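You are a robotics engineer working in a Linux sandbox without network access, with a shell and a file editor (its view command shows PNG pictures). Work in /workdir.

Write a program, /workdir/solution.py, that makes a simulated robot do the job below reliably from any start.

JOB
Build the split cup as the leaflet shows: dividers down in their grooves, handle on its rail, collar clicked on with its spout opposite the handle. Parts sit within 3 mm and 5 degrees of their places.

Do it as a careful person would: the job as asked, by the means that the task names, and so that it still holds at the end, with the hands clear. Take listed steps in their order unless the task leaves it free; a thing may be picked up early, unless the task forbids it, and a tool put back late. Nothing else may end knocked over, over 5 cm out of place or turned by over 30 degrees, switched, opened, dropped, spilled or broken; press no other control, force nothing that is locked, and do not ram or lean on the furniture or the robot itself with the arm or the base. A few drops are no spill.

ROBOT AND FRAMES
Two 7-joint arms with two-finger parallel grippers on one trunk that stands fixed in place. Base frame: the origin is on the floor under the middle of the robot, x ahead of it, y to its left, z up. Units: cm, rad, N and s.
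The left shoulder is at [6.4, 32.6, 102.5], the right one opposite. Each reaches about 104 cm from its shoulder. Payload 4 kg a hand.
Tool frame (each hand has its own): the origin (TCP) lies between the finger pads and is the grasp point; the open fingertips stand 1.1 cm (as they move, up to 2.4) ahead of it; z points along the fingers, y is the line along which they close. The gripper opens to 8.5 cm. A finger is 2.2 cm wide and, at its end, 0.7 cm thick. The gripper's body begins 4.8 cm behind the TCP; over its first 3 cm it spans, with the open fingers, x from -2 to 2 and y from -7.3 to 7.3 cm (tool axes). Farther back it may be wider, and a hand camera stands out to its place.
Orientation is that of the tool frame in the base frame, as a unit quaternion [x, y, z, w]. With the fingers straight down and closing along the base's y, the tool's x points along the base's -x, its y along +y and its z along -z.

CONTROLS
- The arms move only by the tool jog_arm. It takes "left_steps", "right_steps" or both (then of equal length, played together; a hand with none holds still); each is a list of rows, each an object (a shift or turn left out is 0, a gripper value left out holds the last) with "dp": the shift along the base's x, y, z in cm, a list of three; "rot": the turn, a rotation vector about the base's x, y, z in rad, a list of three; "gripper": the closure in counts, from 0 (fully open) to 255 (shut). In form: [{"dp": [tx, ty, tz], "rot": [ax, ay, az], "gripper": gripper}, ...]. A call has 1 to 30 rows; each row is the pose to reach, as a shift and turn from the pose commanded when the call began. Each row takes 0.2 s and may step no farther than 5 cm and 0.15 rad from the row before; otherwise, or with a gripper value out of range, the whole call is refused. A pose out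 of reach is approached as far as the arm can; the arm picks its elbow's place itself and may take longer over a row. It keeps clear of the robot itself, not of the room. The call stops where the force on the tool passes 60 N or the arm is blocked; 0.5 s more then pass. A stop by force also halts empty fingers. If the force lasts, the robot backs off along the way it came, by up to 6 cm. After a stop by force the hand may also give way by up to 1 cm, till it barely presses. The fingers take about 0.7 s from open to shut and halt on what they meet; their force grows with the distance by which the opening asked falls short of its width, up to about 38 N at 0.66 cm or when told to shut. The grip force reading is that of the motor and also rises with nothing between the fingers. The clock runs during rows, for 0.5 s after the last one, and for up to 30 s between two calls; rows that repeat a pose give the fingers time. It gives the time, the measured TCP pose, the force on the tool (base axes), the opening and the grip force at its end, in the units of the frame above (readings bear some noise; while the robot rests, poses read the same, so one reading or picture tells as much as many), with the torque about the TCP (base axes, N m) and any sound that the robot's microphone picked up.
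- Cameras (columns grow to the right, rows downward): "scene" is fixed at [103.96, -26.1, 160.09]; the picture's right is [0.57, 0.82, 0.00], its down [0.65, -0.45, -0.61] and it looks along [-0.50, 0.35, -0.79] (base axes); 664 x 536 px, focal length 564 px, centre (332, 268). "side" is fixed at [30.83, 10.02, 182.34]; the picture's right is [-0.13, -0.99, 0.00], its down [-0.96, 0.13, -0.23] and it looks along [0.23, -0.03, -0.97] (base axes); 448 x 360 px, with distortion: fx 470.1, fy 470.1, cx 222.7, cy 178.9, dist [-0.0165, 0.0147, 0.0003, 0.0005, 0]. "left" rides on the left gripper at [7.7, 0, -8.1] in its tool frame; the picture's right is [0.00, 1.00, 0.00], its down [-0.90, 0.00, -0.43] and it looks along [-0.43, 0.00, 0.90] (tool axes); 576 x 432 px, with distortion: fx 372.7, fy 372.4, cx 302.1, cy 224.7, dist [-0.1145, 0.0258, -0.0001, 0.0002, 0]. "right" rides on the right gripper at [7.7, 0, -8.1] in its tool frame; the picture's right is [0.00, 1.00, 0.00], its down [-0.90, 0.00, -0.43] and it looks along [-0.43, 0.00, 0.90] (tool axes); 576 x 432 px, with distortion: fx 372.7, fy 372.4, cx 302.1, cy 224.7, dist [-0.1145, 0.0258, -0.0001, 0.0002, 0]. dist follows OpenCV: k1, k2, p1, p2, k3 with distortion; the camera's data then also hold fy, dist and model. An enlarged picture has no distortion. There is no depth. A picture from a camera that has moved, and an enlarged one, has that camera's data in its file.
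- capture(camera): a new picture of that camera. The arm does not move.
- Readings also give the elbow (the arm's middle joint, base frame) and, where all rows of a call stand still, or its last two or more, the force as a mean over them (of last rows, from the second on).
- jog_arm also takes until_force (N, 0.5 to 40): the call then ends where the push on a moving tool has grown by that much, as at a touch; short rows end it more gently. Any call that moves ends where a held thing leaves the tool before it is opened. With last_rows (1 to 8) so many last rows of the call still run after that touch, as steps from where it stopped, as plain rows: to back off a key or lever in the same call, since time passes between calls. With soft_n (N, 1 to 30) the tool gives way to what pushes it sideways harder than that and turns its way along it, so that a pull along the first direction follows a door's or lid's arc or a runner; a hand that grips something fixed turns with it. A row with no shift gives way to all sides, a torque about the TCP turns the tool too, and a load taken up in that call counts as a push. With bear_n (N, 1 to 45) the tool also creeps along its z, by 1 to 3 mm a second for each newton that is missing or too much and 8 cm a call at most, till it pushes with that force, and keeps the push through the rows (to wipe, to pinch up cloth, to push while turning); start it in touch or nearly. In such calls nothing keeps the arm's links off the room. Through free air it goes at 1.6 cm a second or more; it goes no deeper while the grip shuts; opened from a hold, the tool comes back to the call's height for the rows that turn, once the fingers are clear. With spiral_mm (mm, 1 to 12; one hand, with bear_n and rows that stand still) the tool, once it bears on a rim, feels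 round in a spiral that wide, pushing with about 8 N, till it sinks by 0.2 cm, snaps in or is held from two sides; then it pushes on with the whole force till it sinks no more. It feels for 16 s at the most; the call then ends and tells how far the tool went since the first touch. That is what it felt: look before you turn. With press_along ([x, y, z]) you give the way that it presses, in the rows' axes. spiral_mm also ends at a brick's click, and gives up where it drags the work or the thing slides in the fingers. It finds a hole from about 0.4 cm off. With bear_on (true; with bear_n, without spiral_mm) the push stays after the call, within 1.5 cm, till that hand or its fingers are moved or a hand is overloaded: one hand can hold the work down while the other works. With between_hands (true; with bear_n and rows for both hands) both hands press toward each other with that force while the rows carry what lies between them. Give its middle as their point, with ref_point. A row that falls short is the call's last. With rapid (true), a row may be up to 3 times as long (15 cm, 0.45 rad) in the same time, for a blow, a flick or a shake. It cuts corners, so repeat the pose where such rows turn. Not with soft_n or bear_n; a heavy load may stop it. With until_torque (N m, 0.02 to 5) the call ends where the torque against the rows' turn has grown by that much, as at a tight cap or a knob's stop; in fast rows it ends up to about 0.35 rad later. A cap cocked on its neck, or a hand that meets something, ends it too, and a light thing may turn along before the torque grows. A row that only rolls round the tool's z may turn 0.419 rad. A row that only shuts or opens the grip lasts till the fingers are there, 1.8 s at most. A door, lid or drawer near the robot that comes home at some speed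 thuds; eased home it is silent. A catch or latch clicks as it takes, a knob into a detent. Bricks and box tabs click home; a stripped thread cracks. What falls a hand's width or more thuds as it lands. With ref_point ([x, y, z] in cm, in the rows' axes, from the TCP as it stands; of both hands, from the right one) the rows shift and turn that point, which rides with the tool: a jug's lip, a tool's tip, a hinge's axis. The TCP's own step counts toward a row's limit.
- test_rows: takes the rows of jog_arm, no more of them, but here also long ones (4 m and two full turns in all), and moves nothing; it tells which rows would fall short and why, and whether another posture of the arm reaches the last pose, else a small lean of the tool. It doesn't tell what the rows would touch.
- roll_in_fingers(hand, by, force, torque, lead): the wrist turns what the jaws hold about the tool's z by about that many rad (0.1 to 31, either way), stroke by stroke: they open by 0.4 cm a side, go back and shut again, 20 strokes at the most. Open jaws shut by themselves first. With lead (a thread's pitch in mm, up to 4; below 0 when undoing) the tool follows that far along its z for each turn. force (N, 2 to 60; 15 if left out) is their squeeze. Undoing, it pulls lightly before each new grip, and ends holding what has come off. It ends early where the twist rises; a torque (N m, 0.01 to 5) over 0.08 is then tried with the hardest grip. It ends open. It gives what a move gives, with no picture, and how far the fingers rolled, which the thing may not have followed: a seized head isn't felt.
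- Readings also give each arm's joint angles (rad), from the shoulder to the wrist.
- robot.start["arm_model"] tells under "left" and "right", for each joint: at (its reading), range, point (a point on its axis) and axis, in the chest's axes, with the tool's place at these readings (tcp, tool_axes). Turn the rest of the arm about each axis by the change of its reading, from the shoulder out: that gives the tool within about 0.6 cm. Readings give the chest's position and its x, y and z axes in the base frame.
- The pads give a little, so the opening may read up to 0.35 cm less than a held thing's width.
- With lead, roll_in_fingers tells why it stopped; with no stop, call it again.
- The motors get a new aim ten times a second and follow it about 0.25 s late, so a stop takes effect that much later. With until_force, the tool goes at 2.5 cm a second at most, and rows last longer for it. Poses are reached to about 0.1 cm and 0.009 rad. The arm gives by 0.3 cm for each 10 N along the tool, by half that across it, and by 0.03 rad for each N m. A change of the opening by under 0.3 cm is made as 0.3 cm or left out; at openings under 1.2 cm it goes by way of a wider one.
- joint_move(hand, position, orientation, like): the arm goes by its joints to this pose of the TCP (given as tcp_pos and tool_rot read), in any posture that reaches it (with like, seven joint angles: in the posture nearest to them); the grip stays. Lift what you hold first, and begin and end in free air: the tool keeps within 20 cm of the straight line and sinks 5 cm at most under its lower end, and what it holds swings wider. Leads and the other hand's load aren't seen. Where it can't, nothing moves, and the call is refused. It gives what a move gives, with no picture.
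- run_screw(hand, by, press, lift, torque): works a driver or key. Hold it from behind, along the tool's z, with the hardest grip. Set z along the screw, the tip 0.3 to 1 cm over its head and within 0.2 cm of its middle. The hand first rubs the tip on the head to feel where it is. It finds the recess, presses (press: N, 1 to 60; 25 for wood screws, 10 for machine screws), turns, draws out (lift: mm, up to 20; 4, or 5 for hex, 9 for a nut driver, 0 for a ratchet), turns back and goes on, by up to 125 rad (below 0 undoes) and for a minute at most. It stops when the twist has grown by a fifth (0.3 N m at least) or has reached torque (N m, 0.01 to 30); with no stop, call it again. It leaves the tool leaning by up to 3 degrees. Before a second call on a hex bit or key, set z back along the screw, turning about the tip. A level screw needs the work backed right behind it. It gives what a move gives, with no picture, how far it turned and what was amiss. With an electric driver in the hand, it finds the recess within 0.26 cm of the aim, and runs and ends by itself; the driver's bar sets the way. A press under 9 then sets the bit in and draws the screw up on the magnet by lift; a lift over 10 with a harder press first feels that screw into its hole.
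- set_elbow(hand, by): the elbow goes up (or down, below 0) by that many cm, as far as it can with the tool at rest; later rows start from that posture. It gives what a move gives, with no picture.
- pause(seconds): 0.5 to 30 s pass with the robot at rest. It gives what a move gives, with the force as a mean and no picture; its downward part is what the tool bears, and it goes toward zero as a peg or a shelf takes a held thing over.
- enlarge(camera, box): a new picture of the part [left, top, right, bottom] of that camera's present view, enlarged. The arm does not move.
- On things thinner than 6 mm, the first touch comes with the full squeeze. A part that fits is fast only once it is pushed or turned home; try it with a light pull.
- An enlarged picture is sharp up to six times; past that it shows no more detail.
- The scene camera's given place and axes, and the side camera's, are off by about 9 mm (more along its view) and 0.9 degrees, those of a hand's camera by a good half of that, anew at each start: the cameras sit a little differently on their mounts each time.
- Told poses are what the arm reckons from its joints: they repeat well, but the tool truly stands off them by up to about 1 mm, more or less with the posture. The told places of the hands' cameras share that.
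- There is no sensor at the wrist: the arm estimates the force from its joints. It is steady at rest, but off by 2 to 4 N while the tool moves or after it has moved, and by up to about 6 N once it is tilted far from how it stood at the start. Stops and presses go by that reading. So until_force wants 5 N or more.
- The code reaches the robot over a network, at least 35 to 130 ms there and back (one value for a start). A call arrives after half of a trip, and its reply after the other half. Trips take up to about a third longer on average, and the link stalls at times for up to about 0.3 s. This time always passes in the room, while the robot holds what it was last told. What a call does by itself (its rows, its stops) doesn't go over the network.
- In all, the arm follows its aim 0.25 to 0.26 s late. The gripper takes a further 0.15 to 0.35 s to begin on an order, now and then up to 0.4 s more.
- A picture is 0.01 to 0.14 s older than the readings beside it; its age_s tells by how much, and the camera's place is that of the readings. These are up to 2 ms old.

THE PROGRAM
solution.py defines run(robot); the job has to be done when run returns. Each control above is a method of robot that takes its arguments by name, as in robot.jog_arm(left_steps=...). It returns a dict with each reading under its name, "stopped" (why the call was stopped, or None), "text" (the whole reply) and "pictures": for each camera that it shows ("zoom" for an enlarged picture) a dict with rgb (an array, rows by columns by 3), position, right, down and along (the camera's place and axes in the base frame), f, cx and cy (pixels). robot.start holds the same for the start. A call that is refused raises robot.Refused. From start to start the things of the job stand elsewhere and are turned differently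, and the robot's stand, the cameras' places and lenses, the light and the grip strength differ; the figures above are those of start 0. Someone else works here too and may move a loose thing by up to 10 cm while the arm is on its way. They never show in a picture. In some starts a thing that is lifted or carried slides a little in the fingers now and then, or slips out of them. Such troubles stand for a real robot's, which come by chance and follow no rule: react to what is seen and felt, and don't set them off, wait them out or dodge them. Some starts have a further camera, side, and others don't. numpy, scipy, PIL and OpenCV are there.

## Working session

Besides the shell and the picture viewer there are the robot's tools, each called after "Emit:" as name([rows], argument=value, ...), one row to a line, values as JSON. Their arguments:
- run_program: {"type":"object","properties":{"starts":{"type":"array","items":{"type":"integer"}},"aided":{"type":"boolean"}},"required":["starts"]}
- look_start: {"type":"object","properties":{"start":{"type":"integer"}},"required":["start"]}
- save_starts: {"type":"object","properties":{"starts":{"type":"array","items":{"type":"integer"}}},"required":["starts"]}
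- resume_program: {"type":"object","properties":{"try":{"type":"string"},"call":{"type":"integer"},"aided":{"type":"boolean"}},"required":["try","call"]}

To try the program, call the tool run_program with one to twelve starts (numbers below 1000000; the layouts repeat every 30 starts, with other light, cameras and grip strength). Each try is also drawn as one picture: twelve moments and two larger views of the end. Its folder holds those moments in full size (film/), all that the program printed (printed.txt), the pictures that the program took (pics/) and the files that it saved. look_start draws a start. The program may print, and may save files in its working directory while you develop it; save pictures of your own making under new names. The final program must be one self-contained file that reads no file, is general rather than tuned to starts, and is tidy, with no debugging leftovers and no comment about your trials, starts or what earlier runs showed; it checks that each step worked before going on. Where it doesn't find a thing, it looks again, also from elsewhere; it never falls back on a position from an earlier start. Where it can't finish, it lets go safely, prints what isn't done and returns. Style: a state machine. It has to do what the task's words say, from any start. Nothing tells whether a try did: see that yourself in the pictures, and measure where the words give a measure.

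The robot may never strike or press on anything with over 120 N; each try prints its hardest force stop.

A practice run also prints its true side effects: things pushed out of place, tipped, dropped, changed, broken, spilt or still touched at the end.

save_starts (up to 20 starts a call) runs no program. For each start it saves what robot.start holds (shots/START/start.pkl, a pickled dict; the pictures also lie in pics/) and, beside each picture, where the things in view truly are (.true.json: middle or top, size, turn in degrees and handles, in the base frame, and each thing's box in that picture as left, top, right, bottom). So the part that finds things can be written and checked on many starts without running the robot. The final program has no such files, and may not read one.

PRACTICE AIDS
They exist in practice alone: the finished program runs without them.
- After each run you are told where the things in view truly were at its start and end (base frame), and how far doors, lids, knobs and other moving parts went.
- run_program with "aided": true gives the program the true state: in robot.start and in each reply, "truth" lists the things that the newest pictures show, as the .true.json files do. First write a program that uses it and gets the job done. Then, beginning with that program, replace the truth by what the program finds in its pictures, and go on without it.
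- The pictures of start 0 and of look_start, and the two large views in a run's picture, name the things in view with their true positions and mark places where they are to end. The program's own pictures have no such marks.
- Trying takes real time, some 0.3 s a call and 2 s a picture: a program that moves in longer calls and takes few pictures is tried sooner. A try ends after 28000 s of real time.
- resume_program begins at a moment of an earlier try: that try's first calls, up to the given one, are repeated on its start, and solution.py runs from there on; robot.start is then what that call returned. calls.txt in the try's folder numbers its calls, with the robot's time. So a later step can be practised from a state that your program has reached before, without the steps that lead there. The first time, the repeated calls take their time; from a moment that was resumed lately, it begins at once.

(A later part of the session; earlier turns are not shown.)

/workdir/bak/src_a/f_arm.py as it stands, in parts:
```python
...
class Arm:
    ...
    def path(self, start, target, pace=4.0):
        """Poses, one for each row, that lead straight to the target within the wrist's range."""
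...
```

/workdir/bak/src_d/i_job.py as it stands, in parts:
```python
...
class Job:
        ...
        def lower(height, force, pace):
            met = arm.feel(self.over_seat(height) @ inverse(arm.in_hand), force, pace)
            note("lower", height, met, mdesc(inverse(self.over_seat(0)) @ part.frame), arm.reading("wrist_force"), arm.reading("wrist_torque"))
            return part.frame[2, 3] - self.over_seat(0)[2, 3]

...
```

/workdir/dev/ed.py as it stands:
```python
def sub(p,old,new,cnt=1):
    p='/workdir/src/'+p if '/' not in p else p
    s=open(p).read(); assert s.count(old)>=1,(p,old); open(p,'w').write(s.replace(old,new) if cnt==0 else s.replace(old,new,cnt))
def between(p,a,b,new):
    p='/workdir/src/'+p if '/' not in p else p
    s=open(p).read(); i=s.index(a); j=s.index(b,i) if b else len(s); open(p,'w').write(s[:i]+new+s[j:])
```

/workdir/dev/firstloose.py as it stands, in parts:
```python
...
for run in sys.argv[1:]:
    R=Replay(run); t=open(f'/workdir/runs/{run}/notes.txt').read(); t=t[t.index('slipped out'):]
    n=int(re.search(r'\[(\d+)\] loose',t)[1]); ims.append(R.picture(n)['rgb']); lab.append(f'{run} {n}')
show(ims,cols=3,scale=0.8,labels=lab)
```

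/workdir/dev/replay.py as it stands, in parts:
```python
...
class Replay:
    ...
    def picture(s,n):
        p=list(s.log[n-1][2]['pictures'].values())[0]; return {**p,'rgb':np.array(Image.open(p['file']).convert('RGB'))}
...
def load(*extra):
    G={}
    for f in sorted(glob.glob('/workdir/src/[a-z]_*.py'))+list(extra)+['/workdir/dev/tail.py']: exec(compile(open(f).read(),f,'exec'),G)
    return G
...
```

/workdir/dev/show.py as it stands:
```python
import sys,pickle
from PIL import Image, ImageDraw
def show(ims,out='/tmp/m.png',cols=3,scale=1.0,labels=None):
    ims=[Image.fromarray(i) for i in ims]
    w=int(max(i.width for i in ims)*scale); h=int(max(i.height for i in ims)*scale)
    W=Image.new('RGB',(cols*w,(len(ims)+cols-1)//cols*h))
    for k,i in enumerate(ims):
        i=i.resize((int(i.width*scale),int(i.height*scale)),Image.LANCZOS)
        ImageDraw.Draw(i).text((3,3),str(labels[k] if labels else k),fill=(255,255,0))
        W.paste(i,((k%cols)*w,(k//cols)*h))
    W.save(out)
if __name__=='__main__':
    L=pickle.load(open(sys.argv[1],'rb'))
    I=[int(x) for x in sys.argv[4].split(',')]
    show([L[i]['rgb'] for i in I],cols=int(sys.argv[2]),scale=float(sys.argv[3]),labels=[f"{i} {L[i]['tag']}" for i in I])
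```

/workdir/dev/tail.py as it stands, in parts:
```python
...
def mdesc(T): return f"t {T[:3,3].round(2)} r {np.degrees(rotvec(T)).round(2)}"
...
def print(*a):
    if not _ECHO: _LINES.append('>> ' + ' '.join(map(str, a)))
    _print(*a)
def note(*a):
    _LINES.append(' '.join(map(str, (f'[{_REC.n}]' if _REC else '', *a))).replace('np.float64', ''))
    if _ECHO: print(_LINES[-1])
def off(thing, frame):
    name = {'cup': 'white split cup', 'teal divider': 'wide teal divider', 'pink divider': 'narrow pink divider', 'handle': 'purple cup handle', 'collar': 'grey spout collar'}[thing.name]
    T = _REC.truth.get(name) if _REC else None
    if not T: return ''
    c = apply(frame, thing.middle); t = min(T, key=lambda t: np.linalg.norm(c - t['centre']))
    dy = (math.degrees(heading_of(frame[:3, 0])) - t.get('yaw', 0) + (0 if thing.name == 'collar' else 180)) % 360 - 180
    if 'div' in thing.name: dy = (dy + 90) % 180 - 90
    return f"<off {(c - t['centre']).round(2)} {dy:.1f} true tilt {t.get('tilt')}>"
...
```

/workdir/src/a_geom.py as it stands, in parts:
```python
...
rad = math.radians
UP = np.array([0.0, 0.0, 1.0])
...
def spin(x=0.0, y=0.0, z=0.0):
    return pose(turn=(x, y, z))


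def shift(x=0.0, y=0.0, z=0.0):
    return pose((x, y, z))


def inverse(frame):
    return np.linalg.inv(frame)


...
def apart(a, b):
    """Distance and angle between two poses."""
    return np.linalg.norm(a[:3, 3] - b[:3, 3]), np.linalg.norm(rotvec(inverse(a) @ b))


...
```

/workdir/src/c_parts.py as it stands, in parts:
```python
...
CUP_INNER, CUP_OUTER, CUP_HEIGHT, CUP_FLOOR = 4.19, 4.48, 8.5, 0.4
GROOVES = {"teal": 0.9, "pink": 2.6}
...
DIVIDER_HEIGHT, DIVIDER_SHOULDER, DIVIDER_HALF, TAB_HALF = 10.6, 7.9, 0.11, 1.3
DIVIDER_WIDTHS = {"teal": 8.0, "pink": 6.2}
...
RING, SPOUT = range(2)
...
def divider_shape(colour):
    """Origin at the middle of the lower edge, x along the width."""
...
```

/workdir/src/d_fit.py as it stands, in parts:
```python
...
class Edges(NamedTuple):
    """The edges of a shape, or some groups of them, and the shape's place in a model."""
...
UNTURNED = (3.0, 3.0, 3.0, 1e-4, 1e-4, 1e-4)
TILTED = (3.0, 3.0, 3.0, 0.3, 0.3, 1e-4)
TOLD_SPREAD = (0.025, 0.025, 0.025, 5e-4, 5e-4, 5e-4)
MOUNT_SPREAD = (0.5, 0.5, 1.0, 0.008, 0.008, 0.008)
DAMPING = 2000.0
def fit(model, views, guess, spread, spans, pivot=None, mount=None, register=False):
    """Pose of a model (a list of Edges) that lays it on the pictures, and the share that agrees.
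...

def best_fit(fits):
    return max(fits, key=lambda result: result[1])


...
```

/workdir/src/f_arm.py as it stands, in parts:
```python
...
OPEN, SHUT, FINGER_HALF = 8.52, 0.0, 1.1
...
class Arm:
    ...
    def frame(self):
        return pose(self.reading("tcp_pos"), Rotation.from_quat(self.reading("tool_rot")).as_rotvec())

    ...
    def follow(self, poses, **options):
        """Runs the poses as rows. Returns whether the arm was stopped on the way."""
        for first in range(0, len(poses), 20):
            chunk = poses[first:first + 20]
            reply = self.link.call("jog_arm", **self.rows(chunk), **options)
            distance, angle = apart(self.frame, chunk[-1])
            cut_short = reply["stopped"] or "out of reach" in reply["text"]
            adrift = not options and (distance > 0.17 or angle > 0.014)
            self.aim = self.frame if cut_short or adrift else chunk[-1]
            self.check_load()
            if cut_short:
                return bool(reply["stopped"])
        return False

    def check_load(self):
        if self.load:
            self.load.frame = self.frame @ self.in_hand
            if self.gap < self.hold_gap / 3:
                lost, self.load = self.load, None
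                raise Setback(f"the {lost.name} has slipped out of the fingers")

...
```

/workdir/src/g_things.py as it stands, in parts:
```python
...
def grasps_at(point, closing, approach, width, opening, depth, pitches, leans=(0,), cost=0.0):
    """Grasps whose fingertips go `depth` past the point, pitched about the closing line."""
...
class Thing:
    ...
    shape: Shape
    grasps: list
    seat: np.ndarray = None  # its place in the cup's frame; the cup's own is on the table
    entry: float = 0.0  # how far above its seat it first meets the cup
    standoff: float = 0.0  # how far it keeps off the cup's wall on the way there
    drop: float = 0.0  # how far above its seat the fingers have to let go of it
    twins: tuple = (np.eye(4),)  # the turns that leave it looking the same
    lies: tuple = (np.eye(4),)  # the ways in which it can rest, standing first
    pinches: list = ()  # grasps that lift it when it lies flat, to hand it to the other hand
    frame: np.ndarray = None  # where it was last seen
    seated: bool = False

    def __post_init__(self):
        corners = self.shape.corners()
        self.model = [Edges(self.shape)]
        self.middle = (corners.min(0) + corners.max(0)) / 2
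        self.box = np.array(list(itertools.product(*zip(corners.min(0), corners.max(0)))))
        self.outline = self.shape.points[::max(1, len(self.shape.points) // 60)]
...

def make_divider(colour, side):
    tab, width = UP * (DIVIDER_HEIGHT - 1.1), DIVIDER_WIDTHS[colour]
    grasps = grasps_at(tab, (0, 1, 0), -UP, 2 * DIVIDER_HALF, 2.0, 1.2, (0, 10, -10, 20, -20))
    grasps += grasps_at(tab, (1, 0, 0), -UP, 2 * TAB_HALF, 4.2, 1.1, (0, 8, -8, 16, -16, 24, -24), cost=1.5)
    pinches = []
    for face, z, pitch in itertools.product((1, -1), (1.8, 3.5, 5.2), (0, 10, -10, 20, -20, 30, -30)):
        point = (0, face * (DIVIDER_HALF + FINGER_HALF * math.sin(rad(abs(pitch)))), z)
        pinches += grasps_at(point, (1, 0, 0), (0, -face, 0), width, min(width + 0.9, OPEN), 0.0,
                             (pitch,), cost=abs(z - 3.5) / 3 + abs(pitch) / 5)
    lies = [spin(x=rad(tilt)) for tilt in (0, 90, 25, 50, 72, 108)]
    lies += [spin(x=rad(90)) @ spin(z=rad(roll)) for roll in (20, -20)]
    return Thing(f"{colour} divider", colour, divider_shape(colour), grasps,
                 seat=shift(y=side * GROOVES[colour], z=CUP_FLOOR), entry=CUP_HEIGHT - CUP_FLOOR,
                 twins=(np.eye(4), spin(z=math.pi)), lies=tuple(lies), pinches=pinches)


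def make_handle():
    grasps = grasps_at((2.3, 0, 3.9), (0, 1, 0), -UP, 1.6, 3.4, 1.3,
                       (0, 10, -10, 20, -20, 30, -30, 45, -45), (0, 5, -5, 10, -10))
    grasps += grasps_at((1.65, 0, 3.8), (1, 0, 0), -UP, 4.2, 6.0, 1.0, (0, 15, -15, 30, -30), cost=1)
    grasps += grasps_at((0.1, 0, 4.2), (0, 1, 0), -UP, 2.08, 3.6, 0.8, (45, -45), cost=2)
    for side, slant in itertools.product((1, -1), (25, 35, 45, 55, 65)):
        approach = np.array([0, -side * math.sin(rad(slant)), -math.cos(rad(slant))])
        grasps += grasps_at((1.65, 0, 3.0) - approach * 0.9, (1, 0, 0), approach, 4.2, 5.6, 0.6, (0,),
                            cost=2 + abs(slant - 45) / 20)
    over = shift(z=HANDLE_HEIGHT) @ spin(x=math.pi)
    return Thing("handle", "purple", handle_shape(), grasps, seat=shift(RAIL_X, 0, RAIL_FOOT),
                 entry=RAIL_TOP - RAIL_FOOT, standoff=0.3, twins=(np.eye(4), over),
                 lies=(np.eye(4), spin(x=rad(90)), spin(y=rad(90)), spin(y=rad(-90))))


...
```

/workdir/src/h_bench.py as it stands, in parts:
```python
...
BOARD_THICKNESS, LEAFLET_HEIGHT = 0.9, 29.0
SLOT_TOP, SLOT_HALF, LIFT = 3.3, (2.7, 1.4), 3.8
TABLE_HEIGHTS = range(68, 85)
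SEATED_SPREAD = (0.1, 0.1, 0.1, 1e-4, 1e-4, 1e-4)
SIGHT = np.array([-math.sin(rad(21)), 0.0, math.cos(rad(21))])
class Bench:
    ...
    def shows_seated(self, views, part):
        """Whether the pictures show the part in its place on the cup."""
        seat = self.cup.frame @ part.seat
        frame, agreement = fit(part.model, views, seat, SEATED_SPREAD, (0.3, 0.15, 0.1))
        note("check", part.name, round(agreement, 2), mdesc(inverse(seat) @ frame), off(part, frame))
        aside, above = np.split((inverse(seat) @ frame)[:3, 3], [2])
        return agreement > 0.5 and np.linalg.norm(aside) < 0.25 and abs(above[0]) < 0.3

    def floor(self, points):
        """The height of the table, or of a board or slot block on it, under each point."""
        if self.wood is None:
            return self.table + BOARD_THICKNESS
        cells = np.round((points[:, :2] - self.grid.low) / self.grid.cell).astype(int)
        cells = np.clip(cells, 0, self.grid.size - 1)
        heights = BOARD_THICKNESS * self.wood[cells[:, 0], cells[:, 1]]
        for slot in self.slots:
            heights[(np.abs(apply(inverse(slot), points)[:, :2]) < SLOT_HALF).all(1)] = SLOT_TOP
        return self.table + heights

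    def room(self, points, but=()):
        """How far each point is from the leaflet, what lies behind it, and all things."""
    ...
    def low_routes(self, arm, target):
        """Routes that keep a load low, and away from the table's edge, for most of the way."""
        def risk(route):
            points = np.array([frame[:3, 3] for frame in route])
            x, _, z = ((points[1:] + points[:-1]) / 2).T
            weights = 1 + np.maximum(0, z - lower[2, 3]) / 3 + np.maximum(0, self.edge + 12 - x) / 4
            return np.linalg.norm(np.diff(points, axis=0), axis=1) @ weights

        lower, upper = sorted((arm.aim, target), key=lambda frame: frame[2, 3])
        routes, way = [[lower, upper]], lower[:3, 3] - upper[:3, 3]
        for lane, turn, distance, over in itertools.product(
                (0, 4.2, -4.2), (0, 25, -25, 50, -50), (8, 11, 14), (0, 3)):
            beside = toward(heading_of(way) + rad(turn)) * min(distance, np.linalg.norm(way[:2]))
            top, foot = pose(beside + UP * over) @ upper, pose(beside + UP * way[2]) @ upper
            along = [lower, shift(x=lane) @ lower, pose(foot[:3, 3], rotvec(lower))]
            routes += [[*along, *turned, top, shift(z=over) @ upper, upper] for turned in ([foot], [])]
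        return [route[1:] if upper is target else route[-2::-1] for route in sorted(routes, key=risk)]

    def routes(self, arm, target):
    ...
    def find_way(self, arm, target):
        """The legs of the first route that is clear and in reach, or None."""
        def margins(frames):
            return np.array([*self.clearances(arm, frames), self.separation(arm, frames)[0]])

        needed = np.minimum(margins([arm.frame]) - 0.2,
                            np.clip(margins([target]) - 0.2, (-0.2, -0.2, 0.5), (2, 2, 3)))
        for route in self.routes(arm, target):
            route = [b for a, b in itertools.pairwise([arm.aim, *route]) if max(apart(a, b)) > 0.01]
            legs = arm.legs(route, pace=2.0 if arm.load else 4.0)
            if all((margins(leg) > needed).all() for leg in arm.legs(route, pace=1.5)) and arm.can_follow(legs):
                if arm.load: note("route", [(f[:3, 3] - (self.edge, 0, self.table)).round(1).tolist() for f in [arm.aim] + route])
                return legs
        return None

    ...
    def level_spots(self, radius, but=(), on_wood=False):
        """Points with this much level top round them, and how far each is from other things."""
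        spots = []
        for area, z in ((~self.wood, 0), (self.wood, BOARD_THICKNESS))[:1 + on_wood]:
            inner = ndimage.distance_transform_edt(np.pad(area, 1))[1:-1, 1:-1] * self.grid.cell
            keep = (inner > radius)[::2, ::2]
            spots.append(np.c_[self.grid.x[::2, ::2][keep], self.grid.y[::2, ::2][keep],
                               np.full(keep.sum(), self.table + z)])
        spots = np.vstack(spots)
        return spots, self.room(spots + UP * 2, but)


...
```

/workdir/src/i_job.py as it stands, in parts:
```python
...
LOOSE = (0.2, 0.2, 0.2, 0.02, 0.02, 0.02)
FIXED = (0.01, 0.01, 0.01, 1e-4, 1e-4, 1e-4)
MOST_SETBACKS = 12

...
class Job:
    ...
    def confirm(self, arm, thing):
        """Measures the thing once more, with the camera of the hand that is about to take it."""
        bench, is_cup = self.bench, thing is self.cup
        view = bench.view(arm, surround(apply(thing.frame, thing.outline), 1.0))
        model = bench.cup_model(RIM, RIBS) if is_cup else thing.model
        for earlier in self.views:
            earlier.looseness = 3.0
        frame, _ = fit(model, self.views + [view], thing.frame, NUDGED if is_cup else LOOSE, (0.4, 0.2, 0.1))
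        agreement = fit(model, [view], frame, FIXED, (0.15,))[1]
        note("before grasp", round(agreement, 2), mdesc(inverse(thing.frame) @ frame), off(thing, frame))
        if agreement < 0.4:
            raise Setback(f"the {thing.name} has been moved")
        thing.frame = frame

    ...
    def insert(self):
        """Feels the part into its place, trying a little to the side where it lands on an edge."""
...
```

View /tmp/m.png

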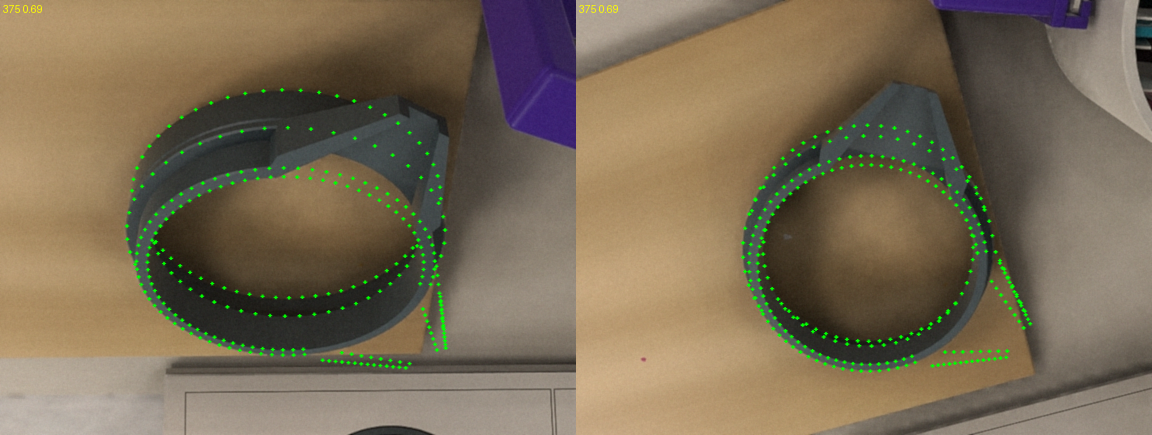

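```bash
cd /workdir && python3 - <<'E'
import glob,re,numpy as np,collections
S=collections.defaultdict(list)
for f in sorted(glob.glob('runs/02[0-9]_*/notes.txt')):
    for l in open(f):
        m=re.match(r'\[(\d+)\] loose (\w+).*?\[(\(.*?\))\] .*<off \[(.*?)\] (\S+)',l)
        if m:
            a=max(float(x) for x in re.findall(r'[\d.]+',m[3])); o=np.linalg.norm([float(x) for x in m[4].split()]); y=abs(float(m[5]))
            S['loose',m[2],o<0.45].append(a)
        m=re.match(r'\[(\d+)\] check (\w+)[a-z ]*([\d.]+) .*<off \[(.*?)\] (\S+)',l)
        if m:
            o=np.linalg.norm([float(x) for x in m[4].split()]); S['check',m[2],o<0.45].append(float(m[3]))
        m=re.match(r'\[(\d+)\] held ([\d.]+) .*to seat t \[(.*?)\].*<off \[(.*?)\] (\S+)',l)
        if m:
            o=np.linalg.norm([float(x) for x in m[4].split()]); z=float(m[3].split()[2])
            S['held','collar' if z<4.6 else 'other',o<0.45].append(float(m[2]))
for k in sorted(S):
    v=np.sort(S[k]); print(k,len(v),v[:8] if k[2] else v[::-1][:8], 'median',np.median(v))
E
```

```text
('check', 'collar', np.False_) 10 [0.67 0.63 0.35 0.34 0.31 0.28 0.27 0.27] median 0.29500000000000004
('check', 'collar', np.True_) 48 [0.69 0.69 0.75 0.76 0.77 0.85 0.85 0.85] median 0.92
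('check', 'handle', np.False_) 22 [0. 0. 0. 0. 0. 0. 0. 0.] median 0.0
('check', 'handle', np.True_) 25 [0.72 0.75 0.76 0.81 0.84 0.84 0.84 0.84] median 0.86
('check', 'pink', np.False_) 57 [0.04 0.04 0.02 0.01 0.01 0.01 0.01 0.01] median 0.0
('check', 'pink', np.True_) 57 [0.6  0.62 0.62 0.64 0.67 0.68 0.69 0.69] median 0.89
('check', 'teal', np.False_) 30 [0.17 0.17 0.17 0.17 0.17 0.17 0.17 0.04] median 0.015
('check', 'teal', np.True_) 66 [0.63 0.65 0.68 0.68 0.69 0.69 0.69 0.7 ] median 0.9
('held', 'collar', np.False_) 6 [0.68 0.67 0.67 0.64 0.37 0.34] median 0.655
('held', 'collar', np.True_) 72 [0.59 0.66 0.68 0.7  0.72 0.72 0.73 0.74] median 0.88
('held', 'other', np.False_) 5 [0.8  0.8  0.79 0.79 0.34] median 0.79
('held', 'other', np.True_) 474 [0.67 0.69 0.75 0.75 0.77 0.78 0.79 0.8 ] median 0.98
('loose', 'collar', np.False_) 6 [0.87 0.7  0.69 0.46 0.44 0.43] median 0.575
('loose', 'collar', np.True_) 47 [0.41 0.42 0.45 0.86 0.87 0.88 0.88 0.88] median 0.91
('loose', 'handle', np.False_) 64 [0.54 0.54 0.53 0.53 0.53 0.53 0.52 0.52] median 0.29
('loose', 'handle', np.True_) 43 [0.69 0.85 0.92 0.92 0.92 0.95 0.95 0.95] median 0.97
('loose', 'pink', np.False_) 59 [0.7  0.64 0.64 0.64 0.64 0.63 0.61 0.61] median 0.45
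('loose', 'pink', np.True_) 120 [0.43 0.49 0.52 0.62 0.77 0.81 0.81 0.82] median 0.85
('loose', 'teal', np.False_) 18 [0.52 0.48 0.42 0.39 0.33 0.33 0.32 0.3 ] median 0.25
('loose', 'teal', np.True_) 112 [0.54 0.81 0.84 0.84 0.85 0.85 0.85 0.85] median 0.88
```

```bash
cd /workdir && python3 - <<'E'
import glob,re,numpy as np,collections
for f in sorted(glob.glob('runs/02[0-9]_*/notes.txt')):
    for l in open(f):
        m=re.match(r'\[(\d+)\] loose (\w+).*?\[(\(.*?\))\] .*<off \[(.*?)\] (\S+)',l)
        if m:
            a=max(float(x) for x in re.findall(r'[\d.]+',m[3])); o=np.linalg.norm([float(x) for x in m[4].split()]); y=abs(float(m[5]))
            if (o>0.45 and a>0.75) or (o<0.45 and 0.5<a<0.8): print(f,l[:220].strip())
        m=re.match(r'\[(\d+)\] held ([\d.]+) .*to seat t \[(.*?)\].*<off \[(.*?)\] (\S+)',l)
        if m:
            o=np.linalg.norm([float(x) for x in m[4].split()]); z=float(m[3].split()[2])
            if o>0.45 or float(m[2])<0.72: print(f,l[:200].strip())
E
```

```text
runs/020_start2/notes.txt [73] loose collar [(0.87)] [ 69.84 -15.22  76.52] yaw 91.6 tilt 0.0 <off [ 0.32 -0.25 -0.42] -0.4 true tilt 0>
runs/024_start1/notes.txt [178] loose teal divider [(0.54), (0.45), (0.26), (0.24), (0.15), (0.05), (0.15), (0.05), (0.04), (0.07)] [65.55 37.96 76.97] yaw 91.3 tilt 1.7 <off [0.1  0.11 0.07] -1.7 true tilt 0>
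runs/024_start11/notes.txt [312] held 0.68 moved t [ 0.05 -0.09  0.15] r [-0.18  0.46 -0.91] to seat t [-0.07  0.05  1.62] r [-0.4   0.87 -0.86] <off [ 0.12 -0.06  0.14] -0.6 true tilt 0>
runs/024_start2/notes.txt [250] loose pink divider [(0.52), (0.25), (0.19), (0.22), (0.19), (0.22), (0.09), (0.13), (0.17), (0.08)] [61.22 47.13 76.83] yaw -83.7 tilt 1.9 <off [-0.21 -0.01 -0.08] 3.3 true tilt 0>
runs/024_start6/notes.txt [455] held 0.7 moved t [-0.04 -0.02  0.24] r [ 0.3   0.55 -0.2 ] to seat t [-0.12  0.11  1.57] r [0.2  0.75 0.42] <off [ 0.06 -0.1   0.19] -0.9 true tilt 0>
runs/024_start7/notes.txt [292] loose handle [(0.37), (0.69), (0.26), (0.15), (0.24), (0.24), (0.14), (0.1), (0.22), (0.31)] [ 72.67 -32.54  76.84] yaw 93.0 tilt 0.3 <off [-0.01 -0.13 -0.07] 0.0 true tilt 0>
runs/025_start49/notes.txt [483] held 0.66 moved t [-0.1  -0.    0.05] r [-0.24  0.36  0.04] to seat t [0.03 0.06 4.19] r [-0.61  0.41  0.33] <off [ 0.03 -0.07 -0.05] -0.7 true tilt 1>
runs/025_start52/notes.txt [119] held 0.8 moved t [-0.07 -0.02  0.18] r [ 0.03 -0.32 -0.03] to seat t [-0.11  0.02 11.23] r [-0.1  -0.1  -0.22] <off [0.06 0.02 0.93] 0.1 true tilt 0>
runs/025_start52/notes.txt [123] held 0.79 moved t [-0.   -0.04 -0.08] r [-0.05 -0.12 -0.05] to seat t [ 0.01 -0.06  8.45] r [-0.15 -0.22 -0.25] <off [0.02 0.05 0.76] 0.0 true tilt 0>
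runs/025_start52/notes.txt [164] held 0.79 moved t [-0.06  0.01  0.17] r [ 0.16  0.09 -0.08] to seat t [ 0.01 -0.01 11.22] r [-0.12  0.08 -0.39] <off [0.03 0.01 1.02] 0.2 true tilt 0>
runs/025_start52/notes.txt [168] held 0.8 moved t [-0.02 -0.04 -0.05] r [-0.1   0.04  0.01] to seat t [-0.02 -0.06  8.5 ] r [-0.13  0.06  0.05] <off [-0.01  0.06  1.01] -0.4 true tilt 0>
runs/025_start60/notes.txt [180] loose pink divider [(0.77), (0.29), (0.31), (0.34), (0.04), (0.25), (0.15), (0.06), (0.05), (0.12)] [57.13 42.5  76.8 ] yaw -90.1 tilt 0.3 <off [-0.1   0.09 -0.1 ] -0.1 true tilt 0>
runs/025_start95/notes.txt [221] loose pink divider [(0.62), (0.35), (0.29), (0.21), (0.32), (0.09), (0.14), (0.02), (0.1), (0.13)] [76.25 33.52 76.68] yaw 86.3 tilt 3.8 <off [ 0.32  0.13 -0.23] 1.3 true tilt 0>
runs/027_start15/notes.txt [175] held 0.34 moved t [ 0.39  0.02 -0.32] r [  0.07 -20.9   -0.04] to seat t [ 0.33 -0.04  7.86] r [ -0.15 -20.8    0.75] <off [0.51 1.12 3.05] -1.8 true tilt 24> [(0.26), (0.27), (0.29), (0.32), (0
runs/028_start16/notes.txt [705] held 0.34 moved t [-0.77 -0.96 -0.25] r [-12.86   6.02   2.47] to seat t [-0.74 -0.93  4.06] r [-12.95   6.05   2.64] <off [-0.58 -0.84 -0.95] 0.8 true tilt 7> [(0.22), (0.25), (0.29), (0.31), (
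runs/028_start22/notes.txt [407] held 0.59 moved t [ 0.03 -0.04  0.41] r [-1.09 -2.22  0.08] to seat t [ 0.08 -0.05  4.44] r [-0.85 -1.94  0.55] <off [-0.08  0.03  0.01] 0.5 true tilt 3> [(0.35), (0.38), (0.28), (0.33), (0.59),
runs/028_start26/notes.txt [398] held 0.37 moved t [-0.04 -0.01  0.03] r [-0.98  0.61 -0.35] to seat t [-0.07 -0.02  4.32] r [-1.05  0.36 -0.24] <off [ 1.3   0.71 -0.17] -104.7 true tilt 2> [(0.37), (0.34), (0.28), (0.29), (0.3
runs/028_start26/notes.txt [474] held 0.64 moved t [ 0.09 -0.05  0.1 ] r [ 0.14 -1.18 -0.77] to seat t [0.05 0.05 4.22] r [ 0.03 -1.2  -0.44] <off [1.31 0.58 0.04] -98.9 true tilt 1> [(0.5), (0.64), (0.25), (0.28), (0.63), (0.3
runs/028_start26/notes.txt [478] held 0.67 moved t [ 0.03 -0.    0.02] r [-0.13 -0.2   6.05] to seat t [-0.02 -0.    1.64] r [-0.33 -0.27  6.3 ] <off [ 1.2   0.69 -0.02] -93.1 true tilt 0> [(0.65), (0.66), (0.25), (0.29), (0.64
runs/028_start26/notes.txt [481] held 0.67 moved t [-0.01 -0.01  0.01] r [0.08 0.06 1.6 ] to seat t [0.01 0.09 1.78] r [-0.21 -0.19  2.  ] <off [1.24 0.59 0.01] -91.6 true tilt 0> [(0.65), (0.67), (0.26), (0.34), (0.67), (0.66)
runs/028_start26/notes.txt [484] held 0.68 moved t [ 0.01  0.   -0.03] r [ 0.04 -0.12  0.8 ] to seat t [0.03 0.   1.73] r [-0.21 -0.2   1.01] <off [1.34 0.47 0.04] -90.5 true tilt 0> [(0.68), (0.67), (0.28), (0.33), (0.67), (0.
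runs/028_start33/notes.txt [282] held 0.69 moved t [-0.09  0.04  0.15] r [ 0.45 -0.03 -0.4 ] to seat t [-0.24 -0.07 11.3 ] r [ 0.3   0.09 -2.19] <off [ 0.01  0.01 -0.05] -0.1 true tilt 0> [(0.48), (0.68), (0.46), (0.38), (0.68)
runs/028_start33/notes.txt [286] held 0.67 moved t [-0.04 -0.01 -0.01] r [-0.29  0.09  0.3 ] to seat t [-0.04 -0.06  8.51] r [-0.54  0.02  0.45] <off [ 0.03  0.01 -0.01] 0.2 true tilt 1> [(0.66), (0.66), (0.66), (0.54), (0.66),
```

```bash
cd /workdir && python3 - <<'E'
import glob,pickle,collections,re
C=collections.Counter()
for f in sorted(glob.glob('runs/02[4-9]_*/rec.pkl')):
    s,log=pickle.load(open(f,'rb'))
    for n,k,r in log:
        if isinstance(r,dict) and r.get('stopped'): C[re.sub(r'[\d.]+','#',str(r['stopped']))[:200]]+=1
for k,v in C.most_common(): print(v,k)
E
grep -h -B2 -A3 "left the tool" runs/02[4-8]_*/notes.txt | cut -c1-250 | head -80
```

```text
52 stopped in row # (left hand): the force on the tool changed by as much as was asked; the commanded pose now lies on the row's line, as far along as the tool got
20 stopped in row # (right hand): the force on the tool changed by as much as was asked; the commanded pose now lies on the row's line, as far along as the tool got
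18 stopped in row # (left hand): the held thing left the tool; the commanded pose is now the measured one
6 stopped in row # (right hand): the held thing left the tool; the commanded pose is now the measured one
1 stopped in row # (right hand): the force on the tool passed its limit at # N (the readings are from after the stop); the commanded pose is now the measured one
1 stopped in row # (left hand): the force on the tool passed its limit at # N (the readings are from after the stop) (hand on the other arm); the commanded pose is now the measured one
[132] before grasp 0.79 t [ 0.02  0.03 -0.04] r [-0.01 -0.08  0.07] <off [ 0.08  0.14 -0.12] -0.2 true tilt 0>
[135] gripped 0.23 24.8 [ 0.1 -1.  -0.5]
[136]    ! jog_arm ['stopped in row 5 (left hand): the held thing left the tool; the commanded pose is now the measured one']
>> setback in pick: the teal divider has slipped out of the fingers
[136] STATE recover teal divider t 192.5
[138] STATE survey teal divider t 194.3
--
[341]    press 87.04 7.95 [-0.6 -0.5 12. ]
[342]    press 87.03 7.95 [-0.9 -0.3 13.7]
[343]    ! jog_arm ['stopped in row 1 (left hand): the held thing left the tool; the commanded pose is now the measured one']
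[343]    press 85.85 8.03 [-2.3 -0.2 -0.5]
[343] pressed left False t [-0.02 -0.    1.42] r [ 0.05  0.31 -0.09] [-2.3 -0.2 -0.5]
>> setback in press: the collar did not click
--
[344]    press 87.21 7.88 [-1.9  0.7 22.8]
[344] pressed left True t [ 0.08 -0.14  0.04] r [-0.05 -0.32  0.15] [-1.9  0.7 22.8]
[345]    ! jog_arm ['stopped in row 3 (left hand): the held thing left the tool; the commanded pose is now the measured one']
[346] STATE check collar t 487.7
[348] cup 0.75 t [ 0.04  0.07 -0.12] r [-0.   -0.    0.06] <off [0.01 0.   0.02] -0.0 true tilt 0>
[348] check [(0.91), (0.4), (0.32)] t [0.   0.01 0.  ] r [ 0.02  0.   -0.16] <off [ 0.04  0.01 -0.  ] -0.2 true tilt 0>
--
[461]    press 87.18 7.93 [ 0.  -1.2 14.9]
[461] pressed left True t [ 0.09 -0.22  0.09] r [ 0.07 -0.1  -0.28] [ 0.  -1.2 14.9]
[462]    ! jog_arm ['stopped in row 3 (left hand): the held thing left the tool; the commanded pose is now the measured one']
[463] STATE check collar t 666.3
[465] cup 0.76 t [-0.   -0.14 -0.12] r [-0.   -0.    0.05] <off [-0.01  0.06  0.04] -0.3 true tilt 0>
[465] check [(0.94), (0.41), (0.33)] t [0. 0. 0.] r [-0.   -0.   -0.06] <off [-0.05 -0.    0.01] -0.4 true tilt 0>
--
[382] lifted 0.44 [ 1.8 -1.2 -1.4]
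[382] STATE align collar t 551.4
[384]    ! jog_arm ['stopped in row 4 (right hand): the held thing left the tool; the commanded pose is now the measured one']
>> setback in align: the collar has slipped out of the fingers
[384] STATE recover collar t 553.0
[386] STATE survey collar t 554.6
--
[489]    press 86.78 8.77 [-1.6 -0.9 20.1]
[489] pressed left True t [ 0.   -0.11  0.54] r [ 0.35 -0.32 -0.46] [-1.6 -0.9 20.1]
[490]    ! jog_arm ['stopped in row 3 (left hand): the held thing left the tool; the commanded pose is now the measured one']
[491] STATE check collar t 694.4
[493] cup 0.7 t [-0.03  0.14 -0.13] r [-0.   -0.   -0.04] <off [ 0.04 -0.01  0.08] 0.8 true tilt 0>
[493] check [(0.89), (0.39), (0.32)] t [ 0. -0. -0.] r [-0.04 -0.08  0.24] <off [ 0.07 -0.    0.05] 0.1 true tilt 0>
--
[208] lifted 0.36 [-1.8 -1.1  0. ]
[208] STATE align pink divider t 316.1
[210]    ! jog_arm ['stopped in row 1 (left hand): the held thing left the tool; the commanded pose is now the measured one']
>> setback in align: the pink divider has slipped out of the fingers
[210] STATE recover pink divider t 317.4
[212] STATE survey pink divider t 318.9
--
[382]    press 87.22 7.88 [-3.3  2.  12.5]
[382] pressed left True t [ 0.01 -0.03  0.09] r [ 0.12 -0.18 -0.32] [-3.3  2.  12.5]
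[383]    ! jog_arm ['stopped in row 2 (left hand): the held thing left the tool; the commanded pose is now the measured one']
[384] STATE check collar t 537.2
[386] cup 0.71 t [-0.04 -0.03 -0.1 ] r [ 0.    0.   -0.08] <off [-0.01  0.06  0.11] 0.6 true tilt 0>
[386] check [(0.93), (0.34), (0.22)] t [ 0.01 -0.01 -0.  ] r [-0.01 -0.12  0.34] <off [-0.02  0.09  0.08] -0.1 true tilt 0>
--
[377]    press 86.75 8.75 [-1.2  1.9 18.5]
[377] pressed left True t [ 0.09 -0.21  0.54] r [ 0.73 -0.07  0.03] [-1.2  1.9 18.5]
[378]    ! jog_arm ['stopped in row 3 (left hand): the held thing left the tool; the commanded pose is now the measured one']
[379] STATE check collar t 541.7
[381] cup 0.69 t [ 0.01  0.02 -0.1 ] r [-0.   -0.   -0.44] <off [0.01 0.08 0.09] 0.6 true tilt 0>
[381] check [(0.92), (0.45), (0.3)] t [ 0.01 -0.    0.01] r [-0.09 -0.21  1.16] <off [0.03 0.09 0.07] -0.2 true tilt 0>
--
[332]    press 87.2 7.92 [-4.1 -0.1 22.1]
[332] pressed left True t [0.02 0.02 0.08] r [0.32 0.36 0.03] [-4.1 -0.1 22.1]
[333]    ! jog_arm ['stopped in row 3 (left hand): the held thing left the tool; the commanded pose is now the measured one']
[334] STATE check collar t 466.5
[336] cup 0.74 t [ 0.03  0.1  -0.14] r [-0.   -0.    0.29] <off [-0.06  0.01  0.03] 0.1 true tilt 0>
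[336] check [(0.89), (0.46), (0.36)] t [ 0. -0.  0.] r [-0.02  0.02  0.2 ] <off [-0.01 -0.05  0.01] 0.3 true tilt 0>
--
[198] STATE choose teal divider t 301.8
[198] STATE align teal divider t 301.8
[204]    ! jog_arm ['stopped in row 5 (left hand): the held thing left the tool; the commanded pose is now the measured one']
>> setback in align: the teal divider has slipped out of the fingers
[204] STATE recover teal divider t 317.0
[207] STATE survey teal divider t 323.2
--
[189] before grasp 0.97 t [-0.02  0.03 -0.01] r [-0.03 -0.08 -0.01] <off [ 0.08  0.05 -0.08] -0.3 true tilt 0>
[192] gripped 0.24 26.2 [-0.3 -1.2  0.5]
[193]    ! jog_arm ['stopped in row 5 (left hand): the held thing left the tool; the commanded pose is now the measured one']
```

```bash
cd /workdir && cat > /tmp/fl.py <<'E'
import sys,re; sys.path.insert(0,'/workdir/dev')
from replay import *
from show import show
ims=[];lab=[]
for run in sys.argv[1:]:
    R=Replay(run); t=open(f'/workdir/runs/{run}/notes.txt').read(); t=t[t.index('slipped out'):]
    ns=re.findall(r'\[(\d+)\] loose',t)
    n=int(ns[0] if run[-2:] not in ('33',) else ns[0]); ims.append(R.picture(n)['rgb']); lab.append(f'{run} {n}')
show(ims,cols=3,scale=0.7,labels=lab)
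E
python3 /tmp/fl.py 028_start19 028_start21 028_start28 028_start32 028_start33 028_start24
```

```text
(no output)
```

View /tmp/m.png

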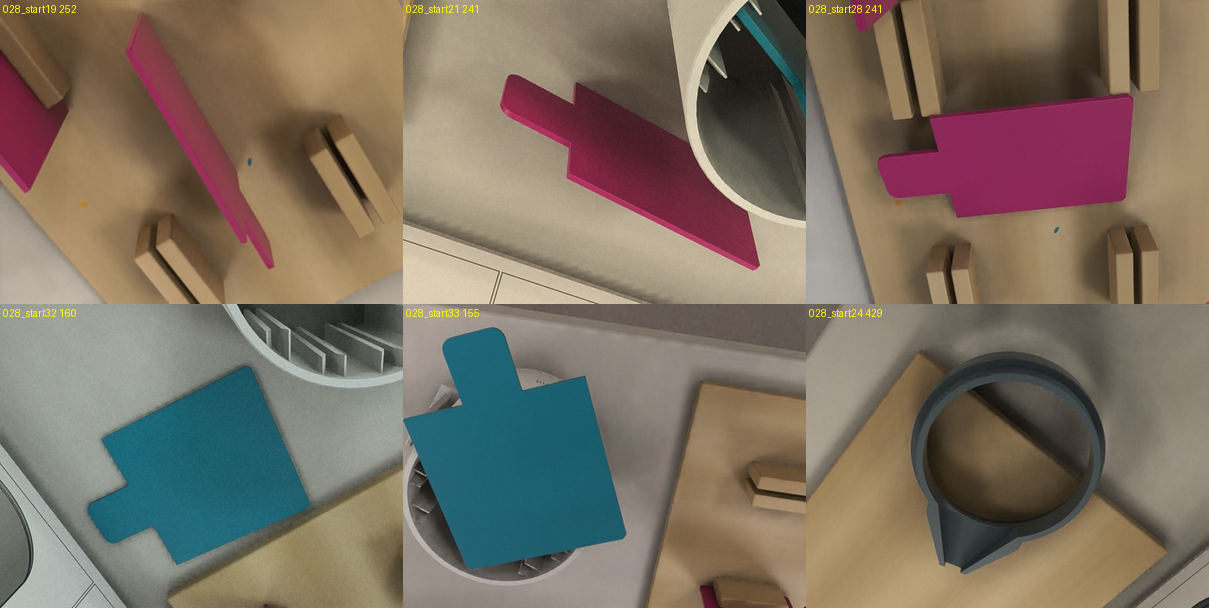

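```bash
cd /workdir && python3 - <<'E'
import glob,pickle,re,numpy as np,os
N={'teal':'wide teal divider','pink':'narrow pink divider','handle':'purple cup handle','collar':'grey spout collar','cup':'white split cup'}
for f in sorted(glob.glob('runs/0[12][0-9]_*/notes.txt')):
    d=os.path.dirname(f); t=open(f).read()
    if 'INJECT' in t or not os.path.exists(d+'/rec.pkl'): continue
    ms=list(re.finditer(r'\[(\d+)\][^\n]*left the tool[^\n]*\n(?:[^\n]*\n)?>> setback in (\w+): the (\w+)[^\n]*slipped',t))
    if not ms: continue
    s,log=pickle.load(open(d+'/rec.pkl','rb'))
    for m in ms:
        n=int(m[1]); name=N[m[3]]; seen={}; cup=None
        for _,_,r in log[n:n+30]:
            if isinstance(r,dict):
                for u in r.get('truth') or []:
                    if u['name']==name: seen[tuple(np.round(u['centre'],0))]=(np.round(u['centre'],1).tolist(),u.get('tilt'))
                    if u['name']==N['cup']: cup=np.round(u['centre'],0)
        print(d[5:],m[2],m[3],'cup',cup,list(seen.values()))
E
```

```text
024_start1 pick teal cup [56.  2. 80.] [([56.6, 1.7, 81.7], 0), ([65.3, 37.8, 82.2], 0)]
024_start6 align collar cup [57. 13. 80.] [([63.8, -12.6, 78.2], 0)]
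024_start7 align pink cup [61. -2. 80.] [([63.3, -2.0, 81.7], 0), ([70.9, 14.4, 82.2], 2)]
025_start52 align teal cup [60. 14. 80.] [([60.1, 13.6, 87.1], 42), ([71.3, 45.4, 82.2], 0)]
025_start6 pick pink cup [57. 13. 80.] [([58.2, 40.3, 82.2], 1), ([66.7, 28.7, 82.2], 0)]
025_start6 align collar cup [57. 13. 80.] [([66.6, -4.3, 78.2], 0)]
025_start6 align collar cup [57. 13. 80.] [([64.1, 4.0, 78.2], 0)]
025_start6 align collar cup [57. 13. 80.] [([66.4, 10.2, 77.9], 6)]
026_start15 align pink cup [56. 18. 80.] [([58.4, 17.0, 81.7], 0), ([65.4, 20.2, 76.1], 90)]
026_start52 align pink cup [61. 13. 80.] [([32.6, 48.0, 27.1], 97), ([71.6, 33.8, 82.2], 0), ([23.4, 56.2, 0.1], 90)]
027_start15 recover handle cup [56. 17. 80.] [([71.7, 30.9, 78.2], 90), ([71.4, 30.9, 78.1], 90)]
```

```bash
cd /workdir && grep -l "check collar 0.[6-9]" runs/028_*/notes.txt; cat > /tmp/sp.py <<'E'
import sys; sys.path.insert(0,'/workdir/dev')
import replay,dbg,io,contextlib
import numpy as np,math
for run in sys.argv[1:]:
    G=replay.load('/workdir/dev/inject.py'); B=G['Bench']; s0=B.shows_seated; out=[]
    def s(self,views,part):
        if part is self.collar:
            seat=self.cup.frame@part.seat; E=G['Edges']; fit=G['fit']
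            r=[]
            for t in (0,4,8,20,90):
                fr,a=fit(part.model,views,seat@G['spin'](z=math.radians(t)),G['SEATED_SPREAD'],(0.3,0.15,0.1))
                r.append((t,round(a,2),round(fit([E(part.shape,(1,))],views,fr,G['FIXED'],(0.15,))[1],2)))
            out.append((G['_REC'].n,r))
        return s0(self,views,part)
    B.shows_seated=s
    try:
        with contextlib.redirect_stdout(io.StringIO()): G['run'](replay.Replay(run))
    except replay.End as e: print(e)
    for o in out: print(run,str(o).replace('np.float64',''))
E
(python3 /tmp/sp.py 028_start26 028_start22 > /tmp/a.txt &  python3 /tmp/sp.py 028_start24 028_start25 028_start31 > /tmp/b.txt; wait); cat /tmp/a.txt /tmp/b.txt
```

```text
runs/028_start16/notes.txt
runs/028_start22/notes.txt
runs/028_start24/notes.txt
runs/028_start25/notes.txt
runs/028_start26/notes.txt
runs/028_start31/notes.txt
028_start26 (369, [(0, (0.34), (0.21)), (4, (0.36), (0.29)), (8, (0.35), (0.26)), (20, (0.34), (0.26)), (90, (0.38), (0.41))])
028_start26 (447, [(0, (0.35), (0.24)), (4, (0.36), (0.22)), (8, (0.34), (0.26)), (20, (0.34), (0.27)), (90, (0.35), (0.42))])
028_start26 (491, [(0, (0.67), (0.25)), (4, (0.63), (0.24)), (8, (0.62), (0.21)), (20, (0.68), (0.26)), (90, (0.77), (0.66))])
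028_start26 (523, [(0, (0.63), (0.16)), (4, (0.64), (0.18)), (8, (0.61), (0.09)), (20, (0.62), (0.16)), (90, (0.93), (0.9))])
028_start22 (383, [(0, (0.24), (0.25)), (4, (0.26), (0.18)), (8, (0.23), (0.15)), (20, (0.27), (0.16)), (90, (0.19), (0.1))])
028_start22 (418, [(0, (0.69), (0.78)), (4, (0.53), (0.16)), (8, (0.51), (0.19)), (20, (0.45), (0.2)), (90, (0.39), (0.21))])
028_start22 (448, [(0, (0.93), (0.96)), (4, (0.75), (0.14)), (8, (0.74), (0.12)), (20, (0.71), (0.16)), (90, (0.66), (0.23))])
028_start24 (419, [(0, (0.27), (0.32)), (4, (0.23), (0.23)), (8, (0.26), (0.32)), (20, (0.27), (0.19)), (90, (0.23), (0.24))])
028_start24 (460, [(0, (0.85), (0.98)), (4, (0.64), (0.17)), (8, (0.65), (0.19)), (20, (0.63), (0.24)), (90, (0.55), (0.26))])
028_start24 (490, [(0, (0.94), (0.98)), (4, (0.75), (0.14)), (8, (0.74), (0.11)), (20, (0.72), (0.11)), (90, (0.66), (0.26))])
028_start25 (408, [(0, (0.85), (0.9)), (4, (0.71), (0.18)), (8, (0.71), (0.19)), (20, (0.71), (0.23)), (90, (0.65), (0.22))])
028_start25 (437, [(0, (0.91), (0.91)), (4, (0.77), (0.25)), (8, (0.74), (0.16)), (20, (0.76), (0.28)), (90, (0.67), (0.29))])
028_start31 (431, [(0, (0.91), (0.99)), (4, (0.68), (0.18)), (8, (0.7), (0.22)), (20, (0.67), (0.19)), (90, (0.6), (0.32))])
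028_start31 (462, [(0, (0.96), (0.98)), (4, (0.78), (0.23)), (8, (0.75), (0.12)), (20, (0.74), (0.28)), (90, (0.67), (0.31))])
```

```bash
cd /workdir && diff -r src bak/src_f && echo same; cat > /tmp/e1.py <<'E'
import sys; sys.path.insert(0,'/workdir/dev')
from ed import *

# ---- fitting helpers
sub('d_fit.py','''TILTED = (3.0, 3.0, 3.0, 0.3, 0.3, 1e-4)
''','''TILTED = (3.0, 3.0, 3.0, 0.3, 0.3, 1e-4)
FIXED = (0.01, 0.01, 0.01, 1e-4, 1e-4, 1e-4)
''')
sub('d_fit.py','''def best_fit(fits):''','''def agreement_at(model, views, frame):
    return fit(model, views, frame, FIXED, (0.15,))[1]


def best_fit(fits):''')
sub('i_job.py','''FIXED = (0.01, 0.01, 0.01, 1e-4, 1e-4, 1e-4)
''','')
sub('i_job.py','agreement = fit(model, [view], frame, FIXED, (0.15,))[1]','agreement = agreement_at(model, [view], frame)')

# ---- loss of the load
sub('f_arm.py','''            self.check_load()
            if cut_short:''','''            self.check_load(reply["stopped"] or "")
            if cut_short:''')
sub('f_arm.py','''    def check_load(self):
        if self.load:
            self.load.frame = self.frame @ self.in_hand
            if self.gap < self.hold_gap / 3:''','''    def check_load(self, stop):
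        if self.load:
            self.load.frame = self.frame @ self.in_hand
            if self.gap < self.hold_gap / 3 or "left the tool" in stop:''')
sub('/workdir/dev/inject.py','self.check_load()','self.check_load("")')

# ---- things
sub('g_things.py','''    pinches: list = ()  # grasps that lift it when it lies flat, to hand it to the other hand
''','''    pinches: list = ()  # grasps that lift it when it has fallen over, to hand it to the other hand
    end_pinches: list = ()  # grasps that only move it out of a tight spot
''')
between('g_things.py','def make_divider','def make_handle','''def flat_pinches(x, z, closing, width, pitches, rolls=(0,), cost=0.0):
    """Grasps over two opposite edges of a lying divider, centred on this point of its face."""
    pinches = []
    for face, pitch, roll in itertools.product((1, -1), pitches, rolls):
        axes, span = spin(z=rad(roll))[:3, :3], width * math.cos(rad(roll))
        point = (x, face * (DIVIDER_HALF + FINGER_HALF * math.sin(rad(abs(pitch)))), z)
        pinches += grasps_at(point, axes @ closing, -face * axes[:, 1], span, min(span + 0.9, OPEN),
                             width / 2 * math.sin(rad(abs(roll))), (pitch,),
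                             cost=cost + (abs(pitch) + abs(roll)) / 5)
    return pinches


def make_divider(colour, side):
    tab, width = UP * (DIVIDER_HEIGHT - 1.1), DIVIDER_WIDTHS[colour]
    grasps = grasps_at(tab, (0, 1, 0), -UP, 2 * DIVIDER_HALF, 2.0, 1.2, (0, 10, -10, 20, -20))
    grasps += grasps_at(tab, (1, 0, 0), -UP, 2 * TAB_HALF, 4.2, 1.1, (0, 8, -8, 16, -16, 24, -24), cost=1.5)
    pinches, end_pinches = [], []
    for z, cost in ((3.5, 0), (1.8, 0.6), (5.2, 0.6)):
        pinches += flat_pinches(0, z, (1, 0, 0), width, (0, 10, -10, 20, -20, 30, -30), cost=cost)
        pinches += flat_pinches(0, z, (1, 0, 0), width, (0, 15, -15), (20, -20), cost)
    for k in (1, -1):
        pinches += grasps_at((k * (width / 2 - 1.1), 0, 3.5), (0, 1, 0), (-k, 0, 0), 2 * DIVIDER_HALF,
                             2.0, 0.0, (0, 15, -15, 30, -30), (0, 15, -15))
        end_pinches += flat_pinches(k * (TAB_HALF + FINGER_HALF + 0.25), DIVIDER_SHOULDER / 2, UP,
                                    DIVIDER_SHOULDER, (0, 10, -10, 20, -20))
    lies = [spin(x=rad(tilt)) for tilt in (0, 90, 25, 50, 72, 108)]
    lies += [spin(x=rad(90)) @ spin(z=rad(roll)) for roll in (20, -20, 55, -55, 90)]
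    return Thing(f"{colour} divider", colour, divider_shape(colour), grasps,
                 seat=shift(y=side * GROOVES[colour], z=CUP_FLOOR), entry=CUP_HEIGHT - CUP_FLOOR,
                 twins=(np.eye(4), spin(z=math.pi)), lies=tuple(lies),
                 pinches=pinches, end_pinches=end_pinches)


''')

# ---- bench
sub('h_bench.py','3.3, (2.7, 1.4), 3.8','3.3, (2.7, 1.4), 5.2')
sub('h_bench.py','SEATED_SPREAD = (0.1, 0.1, 0.1, 1e-4, 1e-4, 1e-4)','SEATED_SPREAD = (0.1, 0.1, 0.1, 1e-4, 1e-4, 0.02)')
between('h_bench.py','        note("check", part.name','    def floor(','''        telling = [Edges(part.shape, (SPOUT,))] if part is self.collar else part.model
        agreement = min(agreement, agreement_at(telling, views, frame))
        note("check", part.name, round(agreement, 2), mdesc(inverse(seat) @ frame), off(part, frame))
        aside, above = np.split((inverse(seat) @ frame)[:3, 3], [2])
        return (agreement > 0.5 and np.linalg.norm(aside) < 0.25 and abs(above[0]) < 0.3
                and apart(seat, frame)[1] < rad(4))

''')
sub('h_bench.py','''        return [route[1:] if upper is target else route[-2::-1] for route in sorted(routes, key=risk)]
''','''        brink = min(self.edge + 3, lower[0, 3], upper[0, 3])
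        routes = [route for route in routes if all(frame[0, 3] >= brink for frame in route)]
        return [route[1:] if upper is target else route[-2::-1] for route in sorted(routes, key=risk)]
''')
sub('h_bench.py','(-0.2, -0.2, 0.5), (2, 2, 3)','(-0.2, -0.2, 0.5), (2, 2.5, 3)')
sub('h_bench.py','''        return spots, self.room(spots + UP * 2, but)
''','''        slots = [np.linalg.norm(spots - slot[:3, 3], axis=1) - SLOT_HALF[0] for slot in self.slots]
        return spots, np.min([self.room(spots + UP * 2, but), *slots], 0)
''')
E
python3 /tmp/e1.py && grep -n "Grasp(" src/*.py
```

```text
same
src/g_things.py:21:        result.append(Grasp(pad @ spin(x=rad(lean)) @ tool, pad @ tool, width, opening,
```

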